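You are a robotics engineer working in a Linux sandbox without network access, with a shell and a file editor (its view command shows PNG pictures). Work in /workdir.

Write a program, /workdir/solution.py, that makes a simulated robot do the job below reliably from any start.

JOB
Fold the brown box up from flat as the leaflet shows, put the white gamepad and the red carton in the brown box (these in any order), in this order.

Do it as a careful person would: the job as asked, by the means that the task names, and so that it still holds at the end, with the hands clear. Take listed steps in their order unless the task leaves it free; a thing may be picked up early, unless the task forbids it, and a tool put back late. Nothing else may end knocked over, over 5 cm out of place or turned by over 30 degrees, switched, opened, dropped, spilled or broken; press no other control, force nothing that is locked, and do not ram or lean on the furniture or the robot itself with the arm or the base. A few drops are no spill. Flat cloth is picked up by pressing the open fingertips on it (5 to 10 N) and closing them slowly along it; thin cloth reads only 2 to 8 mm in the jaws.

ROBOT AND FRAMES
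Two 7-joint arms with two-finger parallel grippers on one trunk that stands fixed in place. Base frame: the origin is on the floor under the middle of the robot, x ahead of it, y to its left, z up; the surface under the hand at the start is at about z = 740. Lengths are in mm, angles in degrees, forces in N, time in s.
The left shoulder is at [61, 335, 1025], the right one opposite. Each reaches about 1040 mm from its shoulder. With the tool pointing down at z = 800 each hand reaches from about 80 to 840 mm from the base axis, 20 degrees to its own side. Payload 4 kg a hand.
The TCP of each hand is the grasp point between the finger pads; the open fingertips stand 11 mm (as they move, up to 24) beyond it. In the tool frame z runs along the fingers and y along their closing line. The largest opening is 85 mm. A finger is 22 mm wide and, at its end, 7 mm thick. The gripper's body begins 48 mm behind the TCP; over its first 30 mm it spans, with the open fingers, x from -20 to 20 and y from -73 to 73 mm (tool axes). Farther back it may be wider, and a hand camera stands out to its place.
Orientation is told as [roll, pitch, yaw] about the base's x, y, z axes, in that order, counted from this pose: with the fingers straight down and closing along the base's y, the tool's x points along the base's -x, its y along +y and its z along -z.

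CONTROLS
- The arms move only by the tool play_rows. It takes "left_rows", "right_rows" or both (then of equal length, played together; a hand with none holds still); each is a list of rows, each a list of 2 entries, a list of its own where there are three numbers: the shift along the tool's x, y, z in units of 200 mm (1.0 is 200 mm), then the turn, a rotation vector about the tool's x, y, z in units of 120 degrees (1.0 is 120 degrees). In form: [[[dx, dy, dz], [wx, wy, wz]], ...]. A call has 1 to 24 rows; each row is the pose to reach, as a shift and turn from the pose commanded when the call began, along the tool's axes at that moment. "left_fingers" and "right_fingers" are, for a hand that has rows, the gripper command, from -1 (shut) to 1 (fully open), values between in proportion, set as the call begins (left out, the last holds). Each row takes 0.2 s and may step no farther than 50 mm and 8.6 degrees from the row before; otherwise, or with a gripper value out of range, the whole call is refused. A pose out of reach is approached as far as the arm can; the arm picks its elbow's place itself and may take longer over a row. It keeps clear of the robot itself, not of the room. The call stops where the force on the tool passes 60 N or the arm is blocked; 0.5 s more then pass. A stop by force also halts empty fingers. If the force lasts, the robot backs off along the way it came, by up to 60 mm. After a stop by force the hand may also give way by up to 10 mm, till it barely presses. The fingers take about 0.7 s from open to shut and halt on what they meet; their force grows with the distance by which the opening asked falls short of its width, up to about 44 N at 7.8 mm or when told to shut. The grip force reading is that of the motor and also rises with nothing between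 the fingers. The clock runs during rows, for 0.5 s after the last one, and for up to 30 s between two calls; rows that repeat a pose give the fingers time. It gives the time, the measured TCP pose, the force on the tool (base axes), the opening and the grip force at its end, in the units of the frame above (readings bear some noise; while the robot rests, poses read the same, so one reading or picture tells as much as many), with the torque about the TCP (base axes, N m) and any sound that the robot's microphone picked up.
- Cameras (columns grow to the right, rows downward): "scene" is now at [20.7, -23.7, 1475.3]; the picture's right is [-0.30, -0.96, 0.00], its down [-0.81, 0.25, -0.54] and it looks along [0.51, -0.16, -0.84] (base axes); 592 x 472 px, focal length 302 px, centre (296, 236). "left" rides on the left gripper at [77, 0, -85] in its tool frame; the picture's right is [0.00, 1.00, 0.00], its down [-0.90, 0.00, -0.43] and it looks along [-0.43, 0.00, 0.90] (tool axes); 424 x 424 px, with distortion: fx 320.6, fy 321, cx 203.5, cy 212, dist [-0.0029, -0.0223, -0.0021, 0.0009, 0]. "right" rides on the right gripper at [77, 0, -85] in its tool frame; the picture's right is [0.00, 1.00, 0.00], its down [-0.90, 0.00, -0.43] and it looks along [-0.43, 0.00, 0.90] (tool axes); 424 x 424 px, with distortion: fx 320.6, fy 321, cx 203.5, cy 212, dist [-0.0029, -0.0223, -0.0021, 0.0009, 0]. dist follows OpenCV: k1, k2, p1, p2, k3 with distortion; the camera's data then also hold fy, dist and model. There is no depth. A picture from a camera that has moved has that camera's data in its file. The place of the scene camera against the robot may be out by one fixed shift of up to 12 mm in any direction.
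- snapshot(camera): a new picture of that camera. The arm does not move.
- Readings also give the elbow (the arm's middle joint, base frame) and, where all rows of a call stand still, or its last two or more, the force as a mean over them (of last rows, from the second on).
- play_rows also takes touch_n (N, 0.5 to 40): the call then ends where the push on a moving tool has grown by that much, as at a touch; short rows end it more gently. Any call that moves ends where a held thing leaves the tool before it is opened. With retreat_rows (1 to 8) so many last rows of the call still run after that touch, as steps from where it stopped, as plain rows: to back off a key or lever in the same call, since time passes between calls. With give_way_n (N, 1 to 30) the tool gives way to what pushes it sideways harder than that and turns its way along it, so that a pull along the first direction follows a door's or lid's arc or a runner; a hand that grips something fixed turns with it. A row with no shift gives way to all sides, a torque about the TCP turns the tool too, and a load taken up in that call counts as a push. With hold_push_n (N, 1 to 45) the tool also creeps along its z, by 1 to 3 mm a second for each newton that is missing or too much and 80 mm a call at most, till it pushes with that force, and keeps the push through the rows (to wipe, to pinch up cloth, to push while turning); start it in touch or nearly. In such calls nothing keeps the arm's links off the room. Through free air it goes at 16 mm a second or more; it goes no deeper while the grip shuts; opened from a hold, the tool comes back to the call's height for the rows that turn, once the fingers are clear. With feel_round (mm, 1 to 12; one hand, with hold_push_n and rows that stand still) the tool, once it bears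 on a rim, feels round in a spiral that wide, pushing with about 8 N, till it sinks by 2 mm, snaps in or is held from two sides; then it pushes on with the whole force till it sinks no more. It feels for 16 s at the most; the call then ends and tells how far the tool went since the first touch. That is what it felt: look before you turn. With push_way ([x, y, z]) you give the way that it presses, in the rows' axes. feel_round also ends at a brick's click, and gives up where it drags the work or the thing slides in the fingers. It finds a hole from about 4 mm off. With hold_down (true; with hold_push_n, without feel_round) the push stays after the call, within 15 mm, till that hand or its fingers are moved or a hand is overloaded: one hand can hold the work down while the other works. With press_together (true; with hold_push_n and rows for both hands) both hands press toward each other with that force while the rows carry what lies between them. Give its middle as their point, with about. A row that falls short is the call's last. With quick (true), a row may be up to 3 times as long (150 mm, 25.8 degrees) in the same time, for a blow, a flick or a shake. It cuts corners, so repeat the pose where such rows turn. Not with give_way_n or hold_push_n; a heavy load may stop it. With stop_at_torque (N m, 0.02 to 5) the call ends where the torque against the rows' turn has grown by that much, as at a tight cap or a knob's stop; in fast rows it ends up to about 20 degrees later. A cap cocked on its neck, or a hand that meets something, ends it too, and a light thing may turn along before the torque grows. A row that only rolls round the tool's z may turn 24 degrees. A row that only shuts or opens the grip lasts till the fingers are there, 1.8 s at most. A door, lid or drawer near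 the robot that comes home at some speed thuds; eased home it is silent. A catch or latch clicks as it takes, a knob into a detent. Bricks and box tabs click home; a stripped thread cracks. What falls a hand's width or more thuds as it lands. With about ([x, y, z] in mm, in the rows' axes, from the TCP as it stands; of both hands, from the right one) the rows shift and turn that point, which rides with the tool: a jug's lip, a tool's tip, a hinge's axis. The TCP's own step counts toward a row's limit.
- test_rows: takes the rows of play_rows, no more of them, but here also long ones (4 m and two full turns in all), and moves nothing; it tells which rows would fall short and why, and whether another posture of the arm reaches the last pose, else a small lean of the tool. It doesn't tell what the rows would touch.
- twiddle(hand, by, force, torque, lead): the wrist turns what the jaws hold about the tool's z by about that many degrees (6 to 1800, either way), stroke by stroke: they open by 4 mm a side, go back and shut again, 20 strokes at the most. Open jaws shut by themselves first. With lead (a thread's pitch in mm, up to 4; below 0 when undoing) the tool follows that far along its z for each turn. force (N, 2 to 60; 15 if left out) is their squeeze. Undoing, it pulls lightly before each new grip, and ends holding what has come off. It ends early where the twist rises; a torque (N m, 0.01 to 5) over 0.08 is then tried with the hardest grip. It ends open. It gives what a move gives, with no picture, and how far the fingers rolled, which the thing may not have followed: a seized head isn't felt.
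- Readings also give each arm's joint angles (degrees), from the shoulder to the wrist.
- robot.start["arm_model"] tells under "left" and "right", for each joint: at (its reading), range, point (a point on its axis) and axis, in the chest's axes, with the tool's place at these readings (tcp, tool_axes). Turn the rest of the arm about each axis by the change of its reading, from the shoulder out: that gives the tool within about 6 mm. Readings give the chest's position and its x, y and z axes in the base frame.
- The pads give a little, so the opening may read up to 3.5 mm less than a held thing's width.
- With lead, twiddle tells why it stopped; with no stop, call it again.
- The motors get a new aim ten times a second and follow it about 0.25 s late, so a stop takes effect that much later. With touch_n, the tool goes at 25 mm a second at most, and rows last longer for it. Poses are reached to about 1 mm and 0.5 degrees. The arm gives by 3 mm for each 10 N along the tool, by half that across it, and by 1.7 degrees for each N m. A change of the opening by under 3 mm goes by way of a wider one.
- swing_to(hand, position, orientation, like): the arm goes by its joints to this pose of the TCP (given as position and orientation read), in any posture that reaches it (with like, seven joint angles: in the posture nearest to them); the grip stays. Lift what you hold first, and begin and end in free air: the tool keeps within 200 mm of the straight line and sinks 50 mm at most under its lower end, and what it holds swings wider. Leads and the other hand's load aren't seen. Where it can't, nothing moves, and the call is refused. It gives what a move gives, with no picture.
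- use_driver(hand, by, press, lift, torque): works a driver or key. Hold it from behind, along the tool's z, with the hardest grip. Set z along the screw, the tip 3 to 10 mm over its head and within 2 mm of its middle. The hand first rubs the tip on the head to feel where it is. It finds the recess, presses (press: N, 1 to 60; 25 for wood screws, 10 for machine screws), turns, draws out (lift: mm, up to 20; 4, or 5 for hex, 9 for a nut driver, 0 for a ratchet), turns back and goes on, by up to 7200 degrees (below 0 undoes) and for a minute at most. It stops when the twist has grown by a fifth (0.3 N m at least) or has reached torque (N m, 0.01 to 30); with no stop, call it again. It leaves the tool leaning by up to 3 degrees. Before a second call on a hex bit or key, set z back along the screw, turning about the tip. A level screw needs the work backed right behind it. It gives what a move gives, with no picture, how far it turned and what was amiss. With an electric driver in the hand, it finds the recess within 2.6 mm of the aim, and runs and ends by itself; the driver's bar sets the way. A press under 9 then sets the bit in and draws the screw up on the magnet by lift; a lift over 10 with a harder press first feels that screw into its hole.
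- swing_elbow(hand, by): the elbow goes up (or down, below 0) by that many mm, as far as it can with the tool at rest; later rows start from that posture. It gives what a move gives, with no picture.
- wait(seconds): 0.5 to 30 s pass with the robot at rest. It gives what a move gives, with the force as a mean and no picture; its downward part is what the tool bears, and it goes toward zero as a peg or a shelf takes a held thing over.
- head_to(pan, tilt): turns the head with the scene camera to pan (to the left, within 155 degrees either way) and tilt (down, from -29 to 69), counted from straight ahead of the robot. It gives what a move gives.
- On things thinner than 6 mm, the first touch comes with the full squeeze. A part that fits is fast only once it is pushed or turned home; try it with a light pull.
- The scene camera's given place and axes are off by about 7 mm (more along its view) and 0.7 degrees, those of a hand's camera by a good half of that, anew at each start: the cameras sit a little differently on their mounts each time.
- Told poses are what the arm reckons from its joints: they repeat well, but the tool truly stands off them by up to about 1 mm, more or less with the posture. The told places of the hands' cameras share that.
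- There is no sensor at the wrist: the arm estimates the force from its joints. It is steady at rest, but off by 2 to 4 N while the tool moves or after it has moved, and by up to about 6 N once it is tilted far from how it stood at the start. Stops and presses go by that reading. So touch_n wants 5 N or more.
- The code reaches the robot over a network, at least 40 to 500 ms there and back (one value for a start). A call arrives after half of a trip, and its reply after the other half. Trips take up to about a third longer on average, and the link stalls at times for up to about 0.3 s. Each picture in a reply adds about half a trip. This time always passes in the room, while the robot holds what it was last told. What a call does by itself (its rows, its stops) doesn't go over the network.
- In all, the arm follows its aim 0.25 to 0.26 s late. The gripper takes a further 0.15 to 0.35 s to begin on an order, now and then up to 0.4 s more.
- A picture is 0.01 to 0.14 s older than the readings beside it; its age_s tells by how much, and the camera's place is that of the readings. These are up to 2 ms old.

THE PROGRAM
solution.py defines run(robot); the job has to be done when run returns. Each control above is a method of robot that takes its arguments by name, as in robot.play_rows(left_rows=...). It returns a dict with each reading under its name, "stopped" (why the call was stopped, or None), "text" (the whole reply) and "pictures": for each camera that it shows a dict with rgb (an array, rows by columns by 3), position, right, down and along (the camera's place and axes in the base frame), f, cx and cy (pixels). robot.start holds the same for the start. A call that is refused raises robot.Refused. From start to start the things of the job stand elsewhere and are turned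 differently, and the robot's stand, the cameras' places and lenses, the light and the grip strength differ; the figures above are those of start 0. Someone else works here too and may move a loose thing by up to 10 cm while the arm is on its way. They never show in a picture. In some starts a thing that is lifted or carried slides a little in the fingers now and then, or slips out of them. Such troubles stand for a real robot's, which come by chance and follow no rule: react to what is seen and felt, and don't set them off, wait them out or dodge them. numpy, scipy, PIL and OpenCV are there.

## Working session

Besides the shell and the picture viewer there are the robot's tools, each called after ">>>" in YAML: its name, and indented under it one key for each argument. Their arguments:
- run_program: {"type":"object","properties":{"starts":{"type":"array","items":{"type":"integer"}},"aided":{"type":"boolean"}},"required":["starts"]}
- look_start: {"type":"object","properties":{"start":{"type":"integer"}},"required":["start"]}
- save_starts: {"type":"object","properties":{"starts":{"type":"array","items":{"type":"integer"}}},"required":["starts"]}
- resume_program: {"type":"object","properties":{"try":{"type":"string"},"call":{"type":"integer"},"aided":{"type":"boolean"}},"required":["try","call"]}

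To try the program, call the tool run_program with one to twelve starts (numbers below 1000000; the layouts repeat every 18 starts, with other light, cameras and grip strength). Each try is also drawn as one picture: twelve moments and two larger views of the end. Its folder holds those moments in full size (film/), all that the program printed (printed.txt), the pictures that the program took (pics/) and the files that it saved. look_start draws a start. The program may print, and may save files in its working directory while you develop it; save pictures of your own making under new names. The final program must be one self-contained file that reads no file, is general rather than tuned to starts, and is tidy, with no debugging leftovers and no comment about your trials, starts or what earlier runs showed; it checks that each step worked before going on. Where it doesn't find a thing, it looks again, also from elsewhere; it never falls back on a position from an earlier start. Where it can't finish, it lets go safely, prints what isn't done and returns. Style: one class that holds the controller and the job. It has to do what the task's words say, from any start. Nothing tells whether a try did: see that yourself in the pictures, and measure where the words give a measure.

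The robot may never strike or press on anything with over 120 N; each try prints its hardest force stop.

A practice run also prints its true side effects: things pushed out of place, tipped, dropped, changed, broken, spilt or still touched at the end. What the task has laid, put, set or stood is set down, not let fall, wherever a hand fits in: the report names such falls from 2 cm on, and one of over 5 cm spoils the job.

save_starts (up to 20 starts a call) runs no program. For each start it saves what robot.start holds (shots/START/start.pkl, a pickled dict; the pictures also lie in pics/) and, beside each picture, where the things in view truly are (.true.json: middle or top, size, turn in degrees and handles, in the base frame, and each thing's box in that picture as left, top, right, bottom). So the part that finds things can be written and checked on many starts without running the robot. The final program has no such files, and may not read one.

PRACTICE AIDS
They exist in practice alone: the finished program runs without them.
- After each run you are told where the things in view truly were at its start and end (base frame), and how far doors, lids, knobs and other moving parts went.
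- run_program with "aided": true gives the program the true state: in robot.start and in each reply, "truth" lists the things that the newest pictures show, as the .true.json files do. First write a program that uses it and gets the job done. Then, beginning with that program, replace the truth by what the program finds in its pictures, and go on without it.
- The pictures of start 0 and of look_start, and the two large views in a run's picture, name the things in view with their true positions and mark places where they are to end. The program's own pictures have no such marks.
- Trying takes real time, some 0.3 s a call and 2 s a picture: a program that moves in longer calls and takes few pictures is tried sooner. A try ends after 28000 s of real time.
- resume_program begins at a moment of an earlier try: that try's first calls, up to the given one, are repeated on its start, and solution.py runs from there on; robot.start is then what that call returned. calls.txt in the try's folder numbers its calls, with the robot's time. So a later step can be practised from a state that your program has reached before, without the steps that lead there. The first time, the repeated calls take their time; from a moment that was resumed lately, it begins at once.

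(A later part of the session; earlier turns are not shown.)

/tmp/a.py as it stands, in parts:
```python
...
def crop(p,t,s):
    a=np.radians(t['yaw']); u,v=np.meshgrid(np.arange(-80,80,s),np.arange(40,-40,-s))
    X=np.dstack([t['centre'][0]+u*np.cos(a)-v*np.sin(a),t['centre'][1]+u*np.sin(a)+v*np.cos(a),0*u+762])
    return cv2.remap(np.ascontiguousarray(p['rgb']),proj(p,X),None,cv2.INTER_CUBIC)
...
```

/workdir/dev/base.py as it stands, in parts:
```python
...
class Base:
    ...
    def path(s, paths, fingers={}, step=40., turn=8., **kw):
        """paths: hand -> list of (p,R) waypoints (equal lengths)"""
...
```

```bash
cd /workdir && sed -n 520,1039p solution.py
```

```text
            raise RuntimeError(f"the {HANDS[side]} arm can't take up its working posture")

    def park(self, side):
        """Takes a hand away from the work, and out of the head camera's view of it."""
        self.travel(side, np.array([440.0, side * 310.0, TABLE + 280, 0, 0, 0]), clear=200)

    # ----------------------------------------------------------------- looking

    def look(self, camera):
        """A new picture, with its colour maps."""
        self.call("snapshot", camera=camera)
        picture = self.reading["pictures"][camera]
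        return remounted({**picture, **colour_maps(picture["rgb"])}, self.mounts[camera])

    def glances(self, pan):
        """Pictures of the table: from the head, then from the right hand at one place after another."""
        self.call("head_to", pan=pan, tilt=55)
        yield self.look("scene")
        for x, y in ((440, -310), (620, -310), (560, -60), (380, -60)):
            self.travel(RIGHT, self.reach(RIGHT, (x, y, TABLE + 290), 0, (-0.2, 0)), 85)
            yield self.look("right")
            yield self.look("scene")

    def lookout(self, side):
        """The aim from which a hand's camera looks straight down: on its end, or into the finished box."""
        return self.at(side, (-35, 0 if self.folded else side * 110, 220), lean=(-sin(20), 0))

    def calibrate(self):
        """Fits the flat box and both hand cameras' mounts to views from two directions; tells whether they agree."""
        views = []
        for side, hand in HANDS.items():
            self.travel(side, self.at(side, (0, side * 150, 230), side * 80), 85)
            views.append((hand, self.look(hand)))
            self.travel(side, self.lookout(side))
            self.views[side] = self.look(hand)
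            views.append((hand, self.views[side]))

        def pictures(guess):
            return [remounted(view, [guess[hand, k] for k in range(6)]) for hand, view in views]

        spread = {(hand, k): 2.5 if k < 3 else 0.3 for hand in HANDS.values() for k in range(6)}
        rough = {**dict.fromkeys(spread, 0.0), **rough_box(views[-1][1], self.box, {})}
        fit = fit_outline(pictures, "brown", box_panels, rough, {**spread, "x": 10, "y": 10, "yaw": 5})
        if fit["score"] <= 0.8:
            return False
        self.mounts.update({hand: np.array([fit[hand, k] for k in range(6)]) for hand in HANDS.values()})
        self.box = {name: fit[name] for name in self.box}
        return True

    def find_blank(self):
        """Looks for the flat box from one place after another, and measures it from close by."""
        for picture in self.glances(-5):
            found = match(picture, "brown", blank_face(self.box, 5), 5, (520, -60, TABLE), 330, range(-90, 90, 5))
            if found["score"] >= 0.6:
                self.box.update(found)
                if self.calibrate():
                    return
                for side in SIDES:
                    self.park(side)
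        raise RuntimeError("the flat box was not found")

    def survey(self, side, choices=None):
        """Measures the box with a hand's camera; choices holds the angles that may have changed a lot."""
        near = [("wall", sx) for sx in SIDES] + [("ear", sx, side) for sx in SIDES] + [("rise", side), ("roll", side)]
        for _ in range(4):
            if np.abs(self.aim[side] - self.lookout(side)).max() > 25 or self.read(side, "grip_width") < 80:
                self.travel(side, self.lookout(side), 85)
            picture = self.views[side] = self.look(HANDS[side])
            rough = rough_box(picture, self.box, choices or {})
            spread = {"x": 10, "y": 10, "yaw": 5, **{name: 3 for name in near if rough[name]}}
            fit = fit_outline(lambda _: [picture], "brown", box_panels, rough, spread)
            if fit["score"] < 0.55:
                self.withdraw()
                self.park(side)
                self.box = rough_box(self.look("scene"), self.box, {})
                continue
            last, self.box = self.box, fit
            if moved(fit, last) < 25:
                return
        raise RuntimeError("the box is not seen well enough")

    def clutter(self, side, x, y):
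        """How much (0 for bare table) a hand's last picture shows where its fingers would go down."""
        patch = np.dstack([*np.mgrid[x - 12:x + 16:2, y - 18:y + 19:2], np.full((14, 19), CARD)])
        colours = np.log(sample(self.views[side]["colours"], project(self.views[side], to_base(self.box, patch))) + 0.1)
        return min(max(np.ptp(colours) - 0.35, np.abs(colours).max() - 0.5, 0.0), 1.0)

    # ------------------------------------------------------- holding the box down

    def press(self, side, x, y, brace):
        """Presses shut fingers on the base, braced against a push from the side given as brace, if any.

        The hand leans away from the other one; on the middle line it also turns its narrow side to it."""
        above = self.at(side, (x, y, 13), side * 90 * (x == 0), (0, side * sin(22 if x else 13)))
        close_by = self.holder == side and abs(above[3] - self.aim[side][3]) < 20
        if self.holder == side:
            self.let_go()
        else:
            self.withdraw()
        self.holder = side
        if not self.travel(side, above, 0, clear=13 if close_by else 120):
            return False
        touch, way = above - 9 * UP, np.array([brace / 5, 0, -1])
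        force = min(38, 31 / np.linalg.norm(self.pushing(side, touch, way) - touch))    # more lag counts as blocked
        if self.play(side, [touch] * 2 + [self.pushing(side, touch, force * way)] * 3, step=16):
            return False
        force = float(np.clip(self.read(side, "contact_force")[2], 15, 40))
        down = (-tool_pose(above)[1][2]).tolist()
        stopped = self.play(side, [self.aim[side]] * 2, hold_push_n=force, hold_down=True, push_way=down)
        return not stopped and abs(self.tips(side)[2] - CARD) < 6

    def let_go(self):
        """Takes the holding hand's push away without dragging the box."""
        side, self.holder, self.stance = self.holder, None, None
        eased = np.r_[self.measured(side)[:3], self.aim[side][3:]]
        self.play(side, [eased, eased + 12 * UP], step=10)
        self.settle(side, eased + 12 * UP)

    def withdraw(self):
        """Takes the holding hand, if there is one, up and out of the box."""
        side = self.holder
        if side:
            self.let_go()
            self.travel(side, self.lookout(side))

    def hold(self, side, x, y, brace=0):
        """Holds the box down at a place, and checks with the other hand's camera that it is there."""
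        for attempt in range(5):
            if self.stance == (side, x, y, brace):
                if np.abs(self.tips(side)[:2] - [x, y]).max() < 8 and self.read(side, "contact_force")[2] > 14:
                    return
                self.withdraw()
            elif attempt:       # the other hand may have been in the way
                self.park(-side)
            if self.press(side, x, y, brace):
                self.stance = (side, x, y, brace)
            else:
                self.withdraw()
            self.survey(-side)
        raise RuntimeError("the box can't be held down")

    # ----------------------------------------------------------------- folding

    def lift_edge(self, side, at, push, angles):
        """Slides shut fingers over the table against the cut edge of flat card, and takes that up by friction.

        at(out, z, angle) is the aim that far outside and above the edge. Returns out and z as they were felt."""
        low, far = PAD_X * np.linalg.norm(at(0, 0)[4:]), push < 0
        against = self.pushing(side, at(2 if far else 0, low), (-6 if far else 6, 0, -3))
        if not self.travel(side, at(8, 12), 0):
            return None
        for gap in (8, 3):
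            down = self.pushing(side, at(gap, low), (0, 0, -3))
            if self.play(side, [at(8, low + 5), at(gap, low + 3), down, down, against, against], step=5):
                return None
            felt = self.measured(side) - at(0, 0)
            out, z = felt[:2] @ (at(1, 0) - at(0, 0))[:2], felt[2]
            if far or out < 4.5:        # else the fingers have caught on the table's own edge
                break
        path = [self.pushing(side, at(out, z), (part * push, 0, -3)) for part in (0.8, 1, 1)]
        path += [self.pushing(side, at(out, z, angle), (push, 0, 2)) for angle in angles]
        return None if z > low + 4 or self.play(side, path) else (out, z)

    def lift_wall(self, sx, side, y, heading, push):
        """Lifts a long wall, slowly lest the base come along, and lets it sink back: it stays a little raised."""
        def at(out, z, angle=0):
            x = HALF_X + (WALL + out) * cos(angle) + PAD_X
            return self.at(side, (sx * x, y, z + (WALL - 9) * sin(angle)), heading)

        return (self.lift_edge(side, at, -sx * push, (*range(2, 25, 2), 27, 30, 33, 36, 40, 45, 50))
                and not self.play(side, [at(7, 45), at(7, 20), at(7, 5)]))

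    def bend_wall(self, sx, side, y, attempt):
        """Raises a long wall and holds it far over, so that it springs back upright."""
        heading = self.inward(side, sx, [(sx * 150, y, 0), (sx * 20, y + side * 40, 0)])

        def at(x, z, aside=0):
            return self.at(side, (sx * x, y + side * aside, z), heading)

        up = [self.pushing(side, at(HALF_X + PAD_X + 60 * cos(a), 57 * sin(a) - 11, a * a / 200),
                           (-sx * 9 * cos(a), 0, 2)) for a in (16, 22, 30, 42, 56, 70)]
        over = [at(HALF_X + PAD_X + 48 * cos(a) + HINGE_Z * sin(a), HINGE_Z + 48 * sin(a) - HINGE_Z * cos(a), 40)
                for a in (85, 100, 115, 130, 145, 157)]
        if self.box["wall", sx] > 50:
            ready = self.travel(side, at(146, 5), 0)
        else:       # at the near wall there is room to push nearly in line with the holding hand
            ready = self.lift_wall(sx, side, y - side * 35 * (sx < 0), heading, (14, 16, 12)[attempt % 3])
        if ready and not self.play(side, [at(146, 5)] + up + over, step=15):
            self.call("wait", seconds=10)
            self.play(side, over[::-1] + [at(97, 44, 25), at(110, 38, 15)], step=20)

    def fold_wall(self, sx, attempt):
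        """Folds a long wall up, with the hand and at the place where the table is clear and in easy reach."""
        def drawback(site):
            side, y = site
            stretch = np.linalg.norm(to_base(self.box, (sx * 140, y, 0))[:2] - self.shoulder[side][:2])
            return 3 * self.clutter(side, sx * 146, y) + abs(stretch - 450) / 400 + abs(side * y - 25) / 200

        side, y = sorted(((side, side * y) for side in SIDES for y in (0, 25, 50)), key=drawback)[attempt // 3]
        self.hold(-side, -sx * 35, y - side * 47, sx)
        self.bend_wall(sx, side, y, attempt)
        self.box.update({("wall", sx): 88, ("ear", sx, LEFT): -15, ("ear", sx, RIGHT): -15})
        self.survey(side, {("wall", sx): (0, 30, 55, 65, 75, 82, 88, 96), ("ear", sx, side): (0, -15)})
        return self.box["wall", sx] > 76

    def fold_ear(self, sx, sy, attempt):
        """Swings an ear round, nearly on to its wall, so that it springs back across the end."""
        self.hold(-sy, 0, -sy * 40)
        points = [(sx * (HALF_X - 48 * sin(a)), sy * (EAR_Y + 48 * cos(a)), 26) for a in range(-62, 150, 15)]
        heading = self.inward(sy, sx, points)
        arc = [self.at(sy, point, heading) for point in points]
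        if self.travel(sy, arc[0], 0) and not self.play(sy, arc):
            self.call("wait", seconds=3 + 2 * attempt)
            self.play(sy, arc[:-8:-1])
        self.box["ear", sx, sy] = 92
        self.survey(sy, {("ear", sx, sy): (-15, 92), ("wall", sx): (70, 79, 88)})
        self.box["ear", sx, sy] = ear_angle(self.views[sy], self.box, sx, sy)
        return self.box["ear", sx, sy] > 70

    def square_wall(self, sx, side, attempt):
        """Nudges a long wall in until its ears stand on the base; else they are too high for the ends."""
        self.hold(-side, 0, -side * 40)
        deepest = -4 - min(attempt, 4)
        points = [(sx * (HALF_X + HINGE_Z + PAD_X + out), side * 45, 42) for out in (28, deepest, deepest, deepest, 12)]
        heading = self.inward(side, sx, points)
        path = [self.at(side, point, heading) for point in points]
        if self.travel(side, path[0], 0):
            self.play(side, path, step=8)
        self.box["wall", sx] = 88
        self.survey(side, {("wall", sx): (70, 79, 88)})
        return self.box["wall", sx] > 85 - attempt

    def raise_end(self, sy, attempt):
        """Bends an end up by friction on its side edge, so that it stays high enough to be pushed from behind."""
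        if self.box["rise", sy] > 22:
            return True
        start = end_point(0, 0, 30)[0]

        def drawback(sx):
            return self.clutter(sy, sx * 84, sy * start) + np.linalg.norm(self.at(sy, (sx * 75, sy * start, 0))[4:])

        sx = sorted((-1, 1), key=drawback)[attempt // 3 % 2]
        self.hold(-sy, 0, sy * 35, sx)
        heading = self.inward(sy, sx, [(sx * 75, sy * start, 0), (sx * 75, sy * HALF_Y, 0)])

        def at(out, z, rise=0, under=0):
            u, height = end_point(rise, 0, 30 - 4 * min(1, rise / 30), under)
            x = 61.2 + PAD_X + out - rise / 60 - under / 8
            return self.at(sy, (sx * x, sy * u, z + max(height - HINGE_Z, under / 4)), heading, (sx * sin(under), 0))

        push = -sx * (8, 9.5, 7)[attempt % 3]      # a harder one turns the box under the holding hand
        felt = self.lift_edge(sy, at, push, (*range(2, 19, 2), 21, 24, 28, 32, 36, 36))
        if felt:
            out, z = felt
            lower_hold = [at(out + 12, z, 36), at(out + 14, z, 6, 9)]
            lower_hold += [self.pushing(sy, at(out, z, 6, 9), (part * push, 0, 0)) for part in (-0.4, 0, 0.35, 0.7, 1)]
            lift = [self.pushing(sy, at(out, z, rise, 9), (push, 0, 2))
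                    for rise in (15, 27, 40, 53, 66, 78, 86, 86, 86, 86, 70)]
            self.play(sy, lower_hold + lift + [at(out, z, 55, 9), at(out + 16, z, 55, 9)])
        self.survey(sy, {("rise", sy): range(0, 60, 7)})
        return self.box["rise", sy] > 22

    def straddle(self, sy, u, z, width=0.0, slant=0.0):
        """The aim that puts the inner fingertip u from the box's middle at height z, the hand slanting inward."""
        return self.at(sy, (0, sy * (u + width / 2), z - shortfall(width) + width / 2 * sin(slant)),
                       lean=(0, -sy * sin(slant)))

    def stand_end(self, sy):
        """Pushes a raised end upright and its inner wall level, ending with a finger on either side."""
        rises = np.linspace(min(self.box["rise", sy], 50) - 6, 90, 7)
        if self.box["roll", sy] > 60:       # bent already: the outer finger pushes, the inner one passes over
            push = [self.at(sy, (0, sy * (HALF_Y + 66 * cos(a) - 43), 50 * sin(a) - 2), lean=(0, sy * 0.26))
                    for a in rises]
            return self.travel(sy, push[0], 85) and not self.play(sy, push, step=10)
        edge = [end_point(a, 0, INNER) for a in rises]
        push = [self.straddle(sy, u + PAD_Y + 1, max(z - 22, 7)) for u, z in [np.add(edge[0], (6, 0))] + edge]
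        over = [self.straddle(sy, *end_point(90, roll, 41, off), 50)
                for roll, off in [(45, 6)] * 3 + [(70, 4), (90, 1.3)]]
        return self.travel(sy, push[0], 0) and not self.play(sy, push, step=15) and not self.play(sy, over, 50, step=8)

    def pinch(self, sy, aims, width):
        """Moves the straddling fingers and sets their opening; returns the opening reached."""
        for _ in range(2):      # card that slides in the fingers ends a call early
            if not self.play(sy, aims, width, step=6):
                break
        return self.read(sy, "grip_width")

    def roll_end(self, sy, rolls):
        """Rolls the inner wall down over the ears, until its tabs come near the base."""
        for roll in rolls:
            u, z = end_point(90, roll, 42, HINGE_Z)
            width = min(HALF_Y + 3 - u, 50)
            self.pinch(sy, [self.straddle(sy, u, z, width)] * 3, width)

    def seat_end(self, sy):
        """Pinches an end's two walls together and draws the inner one down; tells whether they closed.

        The tabs jam on the base on their way. So each pinch begins aslant and ends upright, which lifts them."""
        shut, width = self.straddle(sy, HALF_Y - 7, 32, 9), 25.0
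        for _ in range(12):
            slant = min(width - 7, 8)
            z = 32 - width * sin(slant)
            self.pinch(sy, [self.straddle(sy, HALF_Y - width, z, width + 9, slant)] * 2, width + 9)
            aslant = self.straddle(sy, HALF_Y + 3 - width, z, width + slant / 2, slant)
            width = self.pinch(sy, [aslant] * 3 + [(aslant + shut) / 2, shut, shut], 3)
            if width < 10.3:
                break
        if width < 13:
            drawn = self.straddle(sy, HALF_Y - 7, 26, 14, 9)
            self.pinch(sy, [drawn] * 2, 3)
            self.pinch(sy, [drawn - 2 * UP] * 2, 20)
        self.pinch(sy, [self.straddle(sy, HALF_Y - 22, 28, 40)] * 2, 40)
        return width < 13

    def lock_end(self, sy, attempt):
        """Rolls an end in, and presses on its top until the tabs are heard to click home."""
        standing = self.box["rise", sy] > 80
        if not standing:
            self.insist(self.raise_end, sy)
            for sx in SIDES:
                if attempt or self.box["wall", sx] < 84:
                    self.insist(self.square_wall, sx, sy)
        self.hold(-sy, 0, -sy * 40)
        if standing:
            ready = self.travel(sy, self.straddle(sy, HALF_Y - 40, 70, 50), 50)
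        else:
            self.clicks = 0
            ready = self.stand_end(sy)
        if ready:
            self.roll_end(sy, (140, 155) if standing else (105, 120, 140, 155))
            above = self.at(sy, (0, sy * (HALF_Y - 7), OUTER + 12))
            if self.seat_end(sy) and not self.play(sy, [above]) and not self.play(sy, [above], 0):
                self.play(sy, [above - (21 + min(attempt, 5)) * UP] * 8 + [above], step=5)
        self.box.update({("rise", sy): 90, ("roll", sy): 180})
        self.survey(sy, {("rise", sy): range(34, 91, 7), ("roll", sy): (0, 50, 105, 180)})
        return self.box["rise", sy] > 80 and self.clicks > 0

    @staticmethod
    def insist(step, *part):
        """Repeats a step until it is seen to have worked."""
        if not any(step(*part, attempt) for attempt in range(8)):
            raise RuntimeError(f"the step '{step.__name__.replace('_', ' ')}' keeps failing")

    def fold_box(self):
        """Long walls up, ears in, ends up and over, as on the leaflet."""
        self.find_blank()
        for sx in (-1, 1):
            self.insist(self.fold_wall, sx)
        for sy in (-self.holder, self.holder):
            for sx in SIDES:
                self.insist(self.fold_ear, sx, sy)
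        for sx in SIDES:
            self.insist(self.square_wall, sx, sy)
        for sy in (sy, -sy):
            self.insist(self.lock_end, sy)
        self.withdraw()
        self.park(LEFT)
        self.folded = True

    # ----------------------------------------------------------------- packing

    def within(self, thing):
        """Tells whether a thing's middle lies between the walls of the box."""
        return (abs(to_thing(self.box, to_base(thing, (0, 0, 0)))[:2]) < (HALF_X, HALF_Y)).all()

    def look_inside(self, side, *sought):
        """Measures the finished box and notes what lies in it; looks again from aside if it misses a thing."""
        def contents(picture):
            things = {name: spot(picture, name, self.box, 110) for name in SIZES}
            return {name: thing for name, thing in things.items() if thing and self.within(thing)}

        self.survey(side)
        sought, self.packed = {*sought, *self.packed}, contents(self.views[side])
        if sought - set(self.packed):
            self.travel(side, self.at(side, (20, side * 60, 210)))
            self.packed.update(contents(self.look(HANDS[side])))

    def grip_for(self, thing):
        """The aim and the opening that grip a thing the way it is to lie in the box."""
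        length, breadth, height = thing["size"]
        width, heading = (length, thing["yaw"] + 90) if length < 70 else (breadth, thing["yaw"])
        tips = to_base(thing, (0, 0, max(height - 17, 5) - shortfall(width)))
        return self.reach(RIGHT, tips, 35 + wrap(heading - 35, 180)), width

    def lower(self, aim):
        """Lowers the right hand to an aim or to a touch; returns how far above the aim it ends."""
        for _ in range(3):
            before = self.measured(RIGHT)[2]
            self.play(RIGHT, [aim], step=5, touch_n=6)
            after = self.measured(RIGHT)[2]
            if after - aim[2] < 9 or before - after < 4:
                break
        return after - aim[2]

    def pick(self, name):
        """Finds a thing outside the box, grips it and lifts it."""
        sightings = (spot(picture, name, {"x": 520, "y": -200}, 360) for picture in self.glances(-20))
        thing = next(filter(None, sightings), None)
        if thing is None:
            raise RuntimeError(f"the {name} was not found")
        for _ in range(2):
            self.travel(RIGHT, self.raised(RIGHT, self.grip_for(thing)[0], TABLE + 145), 85)
            last, thing = thing, spot(self.look("right"), name, thing, 120)
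            if thing is None or self.within(thing):
                return False
            if moved(thing, last) < 40:
                break
        grip, width = self.grip_for(thing)
        if not self.travel(RIGHT, grip + 70 * UP, width + 24) or self.lower(grip) > 6:
            return False
        last, thing = thing, spot(self.look("right"), name, thing, 40)
        if thing is not None and moved(thing, last) > (12 if thing["score"] > 0.6 else 25):
            return False
        self.play(RIGHT, [grip], width - 12)
        if abs(self.read(RIGHT, "grip_width") - width) > 5:
            self.play(RIGHT, [grip], width + 24)
            return False
        self.carried = grip
        return True

    def carry(self, aim):
        """Takes the thing in the right hand high over an aim; tells whether it is still held there."""
        width = self.read(RIGHT, "grip_width")
        up, over = self.aim[RIGHT].copy(), aim + 90 * UP
        up[2] = over[2]
        for _ in range(3):
            stopped = self.play(RIGHT, [up, up, over, over], step=25)
            if self.read(RIGHT, "grip_width") < width - 7:
                self.carried = None
                return False
            if not stopped:
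                break
            up = np.r_[self.aim[RIGHT][:2], over[2], self.aim[RIGHT][3:]]
        self.settle(RIGHT, over)
        return True

    def release(self):
        """Lets go of a thing that has been set down, opening no wider than the box allows."""
        self.play(RIGHT, [self.aim[RIGHT]], self.read(RIGHT, "grip_width") + 7)
        self.play(RIGHT, [self.aim[RIGHT] + 70 * UP], step=15)
        self.carried = None

    def put_back(self):
        """Sets the thing in the right hand, if there is one, down where it was picked up."""
        grip = self.carried
        if grip is not None and self.carry(grip):
            self.lower(grip - 6 * UP)
            self.release()

    def berth(self, name):
        """The aim that sets the carried thing on the box's middle line, with the most room about it."""
        half = (SIZES[name][0] if name == GAMEPAD else SIZES[name][1]) / 2
        y = ROOM_Y - 14 - half
        for other in self.packed.values():
            taken = [to_thing(self.box, corner)[1] for corner in block_panels(other)[0]]
            low, high = max((-ROOM_Y, min(taken)), (max(taken), ROOM_Y), key=lambda gap: gap[1] - gap[0])
            y = np.clip((low + high) / 2, half + 4 - ROOM_Y, ROOM_Y - 4 - half)
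        grip = self.carried
        way = 1 if grip[3] > self.box["yaw"] else -1
        pitch = grip[4:] @ [cos(grip[3]), sin(grip[3])]
        return self.at(RIGHT, (0, y, grip[2] - TABLE + CARD), way * 90, (0, way * pitch))

    def put_in(self, name, attempt):
        """Puts a thing into the box; if it meets something on its way down, the box is measured anew."""
        if self.pick(name):
            for allowed in (22, 22, 42):
                berth = self.berth(name)
                if not self.carry(berth):
                    break
                if self.lower(berth - 4 * UP) < allowed:
                    self.release()
                    break
                if not self.carry(self.carried):
                    break
                self.look_inside(LEFT)
                self.park(LEFT)
            self.put_back()
        self.look_inside(RIGHT, name)
        return name in self.packed

    def pack(self):
        """Puts both things in, coming back to one that gave trouble."""
        self.look_inside(RIGHT)
        for name in 2 * list(SIZES):
            try:
                if name not in self.packed:
                    self.insist(self.put_in, name)
            except RuntimeError as trouble:
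                print(f"Left the {name} for now: {trouble}")
                self.put_back()

    # ----------------------------------------------------------------- the job

    def do(self):
        """Does the job, clears the hands and prints whatever is left undone."""
        for stage in (self.work, self.clear_hands):
            try:
                stage()
            except (RuntimeError, self.robot.Refused) as trouble:
                print("Stopped:", trouble)
        undone = ["the brown box is not folded up"] * (not self.folded)
        undone += [f"the {name} is not in the box" for name in SIZES if name not in self.packed]
        print("Not done: " + "; ".join(undone) if undone else "Done: the box is folded up and both things lie in it.")

    def work(self):
        for side in SIDES:
            self.take_posture(side)
        self.fold_box()
        self.pack()

    def clear_hands(self):
        """Lets go safely of whatever is held, and takes both hands away."""
        self.put_back()
        self.withdraw()
        for side in SIDES:
            self.park(side)


def run(robot):
    BoxJob(robot).do()
```

View /workdir/runs/045_start1019/film.png

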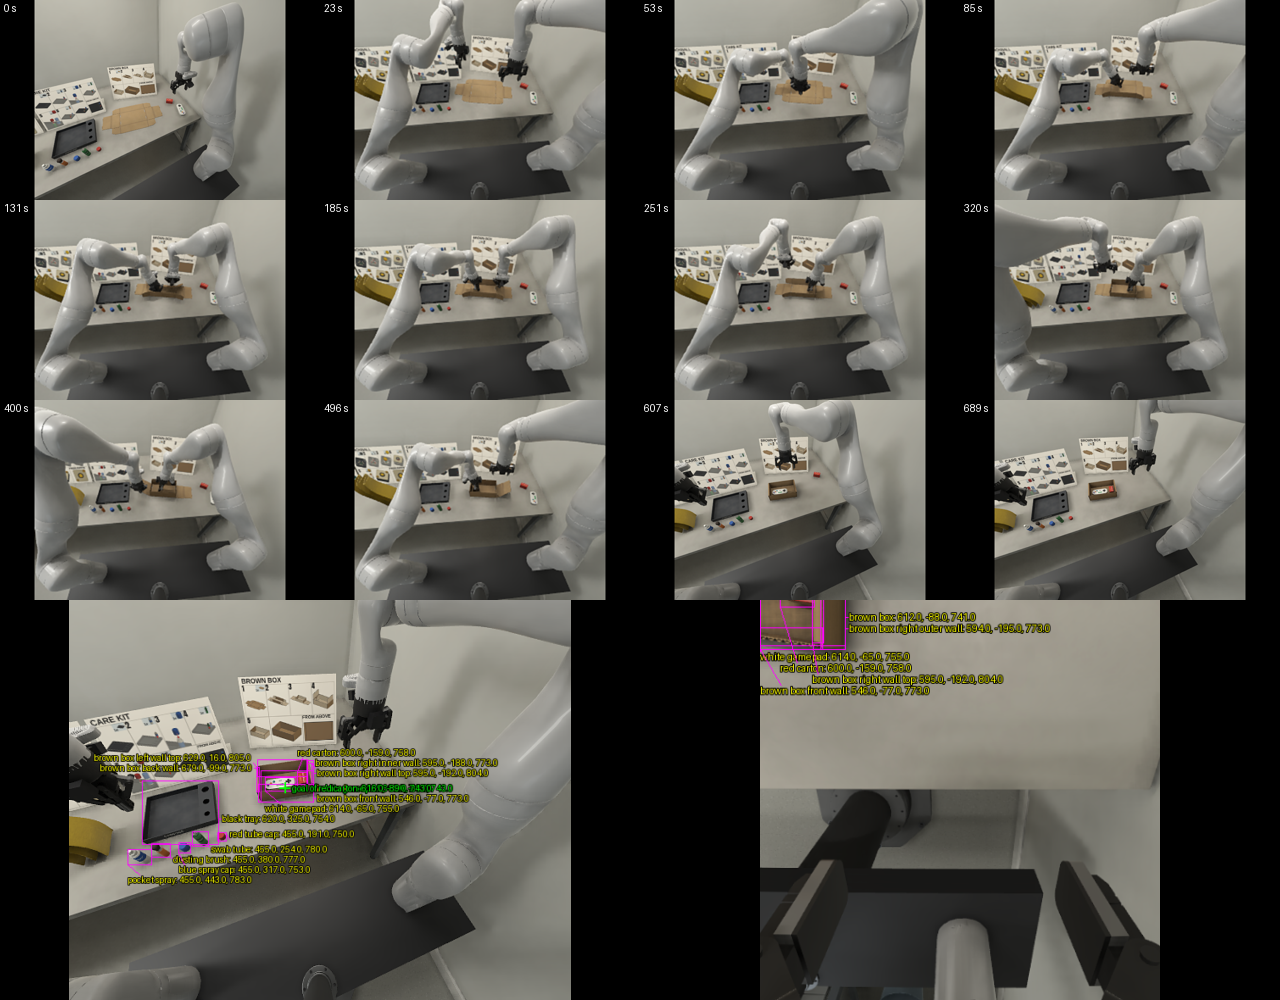

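```bash
cd /workdir && ls runs/045_start1019/film; cat runs/045_start1019/printed.txt; awk '{print substr($0,1,110)}' runs/045_start1019/calls.txt | head -20; ls runs/045_start1019/pics | grep png | tr '\n' ' '; echo; ls runs/045_start1018/pics | grep png | tr '\n' ' '
```

```text
00_0s.png
01_23s.png
02_53s.png
03_85s.png
04_131s.png
05_185s.png
06_251s.png
07_320s.png
08_400s.png
09_496s.png
10_607s.png
11_689s.png
Done: the box is folded up and both things lie in it.
1 7.3 s swing_to
2 14.9 s swing_to
3 16.4 s head_to
4 16.5 s snapshot
5 17.6 s play_rows
6 22.6 s swing_to
7 22.8 s snapshot
8 27.3 s swing_to
9 27.4 s snapshot
10 28.4 s play_rows
11 33.4 s swing_to
12 33.5 s snapshot
13 37.6 s swing_to
14 37.8 s snapshot
15 39.9 s play_rows
16 42.2 s swing_to
17 44.0 s play_rows
18 45.9 s play_rows
19 47.0 s play_rows
20 48.6 s play_rows
000_left.png 000_right.png 000_scene.png 006_scene.png 010_left.png 012_left.png 016_right.png 019_right.png 028_right.png 045_right.png 051_right.png 067_right.png 075_right.png 087_right.png 096_right.png 108_left.png 119_left.png 128_left.png 137_left.png 144_left.png 150_left.png 161_left.png 166_left.png 176_left.png 181_left.png 203_left.png 213_right.png 223_right.png 229_right.png 249_right.png 256_right.png 258_scene.png 261_right.png 264_right.png 274_right.png 276_scene.png 279_right.png 282_right.png 287_right.png 289_right.png 291_scene.png 294_right.png 297_right.png 302_right.png 304_right.png 306_scene.png 309_right.png 311_right.png 314_right.png 319_right.png 321_right.png 323_scene.png 326_right.png 329_right.png 337_right.png 
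000_left.png 000_right.png 000_scene.png 006_scene.png 010_left.png 012_left.png 016_right.png 018_right.png 026_left.png 044_left.png 057_right.png 073_right.png 081_right.png 093_right.png 102_right.png 113_left.png 125_left.png 134_left.png 142_left.png 150_left.png 155_left.png 165_left.png 171_left.png 192_left.png 203_right.png 214_right.png 219_right.png 239_right.png 247_right.png 249_scene.png 252_right.png 255_right.png 264_right.png 266_scene.png 269_right.png 272_right.png 280_right.png 
```

```bash
cd /workdir && python3 - <<'E'
from PIL import Image, ImageDraw
d='runs/045_start1019/pics/'
n=['274_right','279_right','282_right','287_right','294_right','297_right','309_right','311_right','314_right','326_right','329_right','337_right']
W=Image.new('RGB',(424*4,424*3))
for i,k in enumerate(n):
    im=Image.open(d+k+'.png').convert('RGB').resize((424,424)); ImageDraw.Draw(im).text((5,5),k,fill=(255,255,0)); W.paste(im,(424*(i%4),424*(i//4)))
W.save('/tmp/m.png')
E
sed -n 228,300p runs/045_start1019/calls.txt | tr '\n' ';'
```

```text
228 568.3 s play_rows;229 572.9 s play_rows;230 574.1 s play_rows;231 575.3 s play_rows;232 577.0 s play_rows;233 578.6 s play_rows;234 582.8 s swing_to;235 582.9 s snapshot;236 584.6 s head_to;237 584.8 s snapshot;238 586.0 s play_rows;239 588.9 s swing_to;240 589.1 s snapshot;241 591.1 s play_rows;242 594.6 s play_rows;243 594.7 s snapshot;244 596.4 s play_rows;245 597.8 s play_rows;246 599.3 s play_rows;247 602.1 s swing_to;248 602.3 s snapshot;249 604.8 s play_rows;250 605.0 s snapshot;251 606.5 s head_to;252 606.7 s snapshot;253 607.8 s play_rows;254 610.6 s swing_to;255 610.8 s snapshot;256 613.7 s play_rows;257 617.2 s play_rows;258 617.3 s snapshot;259 618.8 s play_rows;260 622.1 s play_rows;261 623.5 s play_rows;262 625.7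 s swing_to;263 625.8 s snapshot;264 628.6 s play_rows;265 628.8 s snapshot;266 630.3 s head_to;267 630.5 s snapshot;268 631.6 s play_rows;269 633.6 s swing_to;270 633.7 s snapshot;271 635.6 s play_rows;272 635.8 s snapshot;273 637.8 s play_rows;274 641.3 s play_rows;275 641.4 s snapshot;276 643.1 s play_rows;277 645.6 s play_rows;278 647.0 s play_rows;279 649.2 s swing_to;280 649.4 s snapshot;281 651.9 s play_rows;282 652.1 s snapshot;283 653.6 s head_to;284 653.8 s snapshot;285 655.0 s play_rows;286 657.5 s swing_to;287 657.7 s snapshot;288 660.5 s play_rows;289 664.0 s play_rows;290 664.1 s snapshot;291 665.8 s play_rows;292 669.6 s play_rows;293 674.4 s play_rows;294 675.8 s play_rows;295 677.5 s play_rows;296 679.0 s play_rows;297 683.0 s swing_to;298 683.2 s snapshot;299 685.4 s play_rows;300 688.5 s swing_to;
```

View /tmp/m.png

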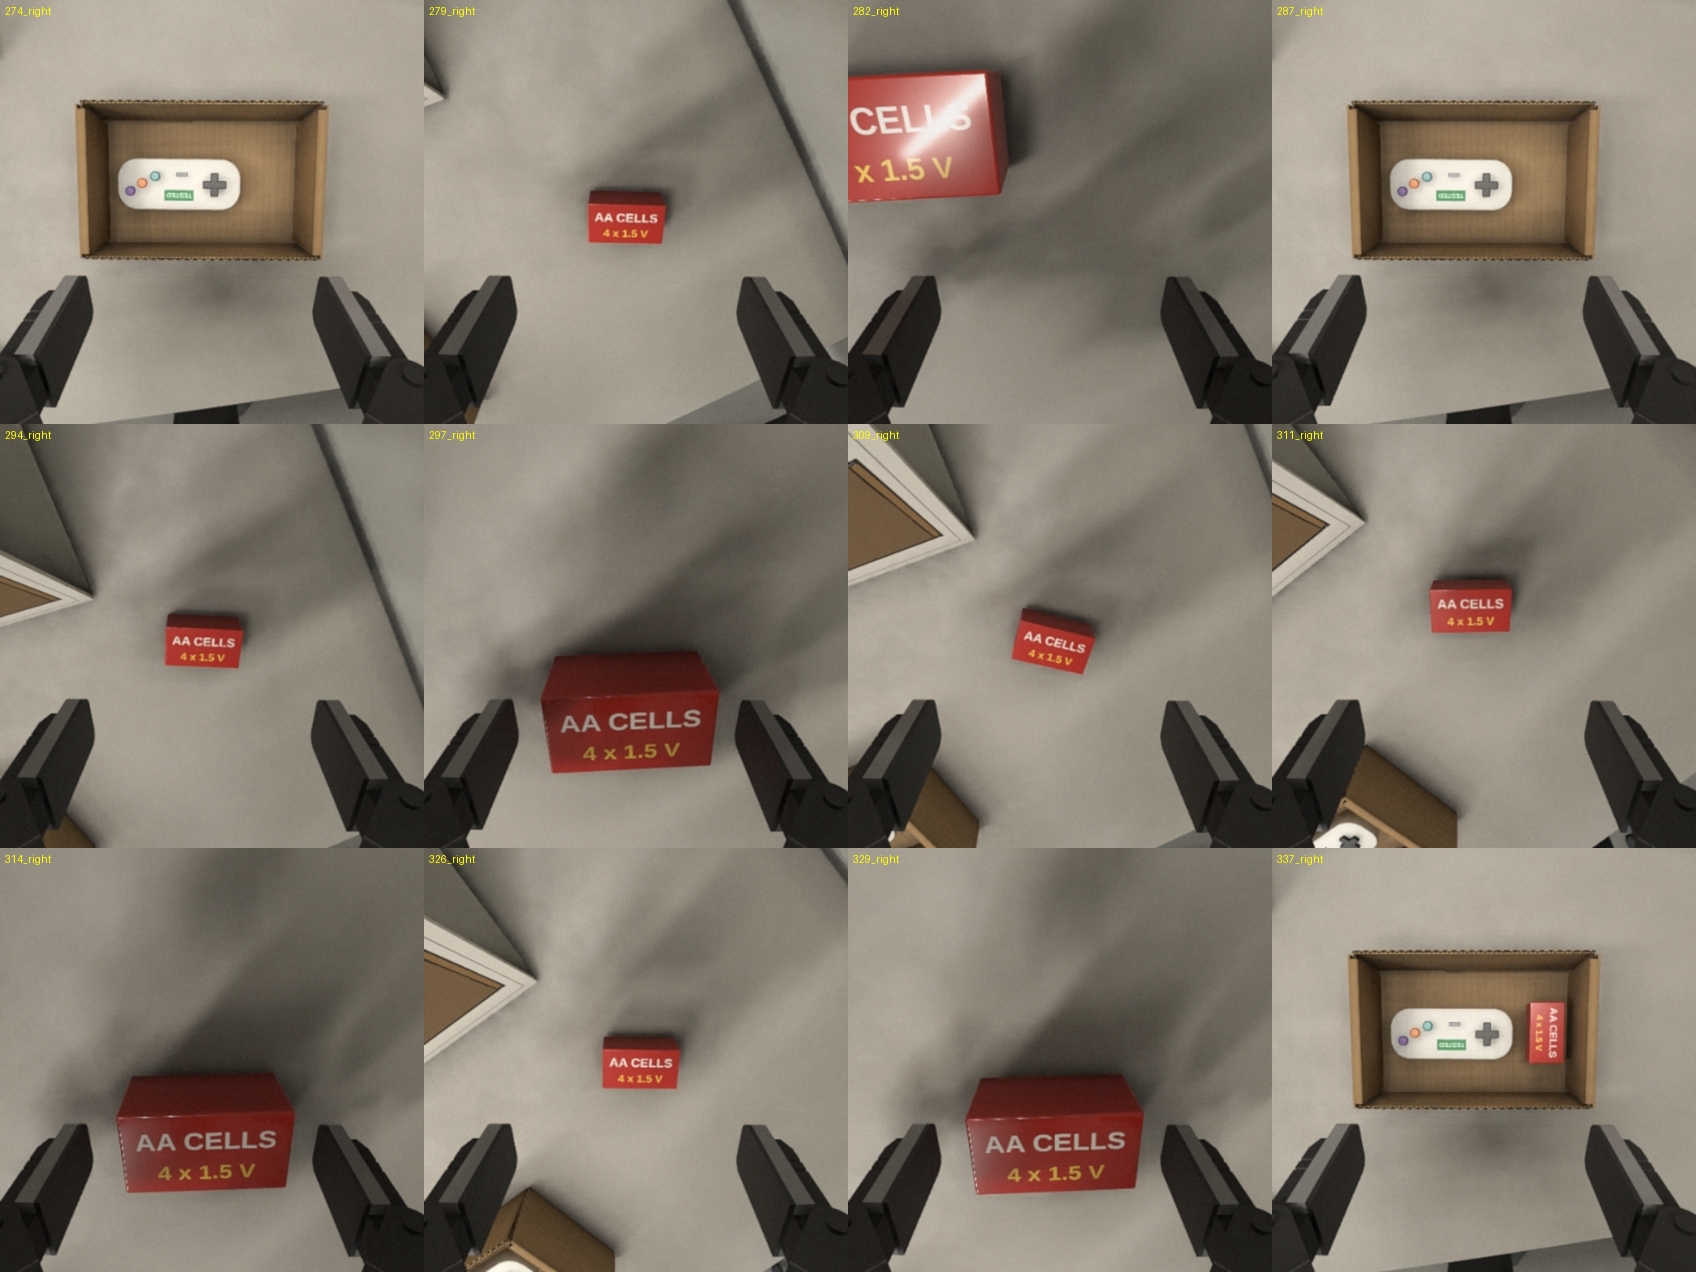

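```bash
cd /workdir && cat > dev/ends.py <<'E'
import sys, glob, os
from PIL import Image, ImageDraw
ds=sorted(glob.glob(f'runs/{sys.argv[1]}_start*'))
W=Image.new('RGB',(424*4,300*((len(ds)+3)//4)))
for i,d in enumerate(ds):
    p=sorted(glob.glob(d+'/pics/*_right.png'))[-1]
    im=Image.open(p).convert('RGB').crop((35,55,385,303)).resize((424,300))
    n=len(open(d+'/calls.txt').readlines())
    ImageDraw.Draw(im).text((5,5),os.path.basename(d)+f' {n} calls',fill=(0,0,160)); W.paste(im,(424*(i%4),300*(i//4)))
W.save('/tmp/ends.png')
E
python3 dev/ends.py 045
```

```text
(no output)
```

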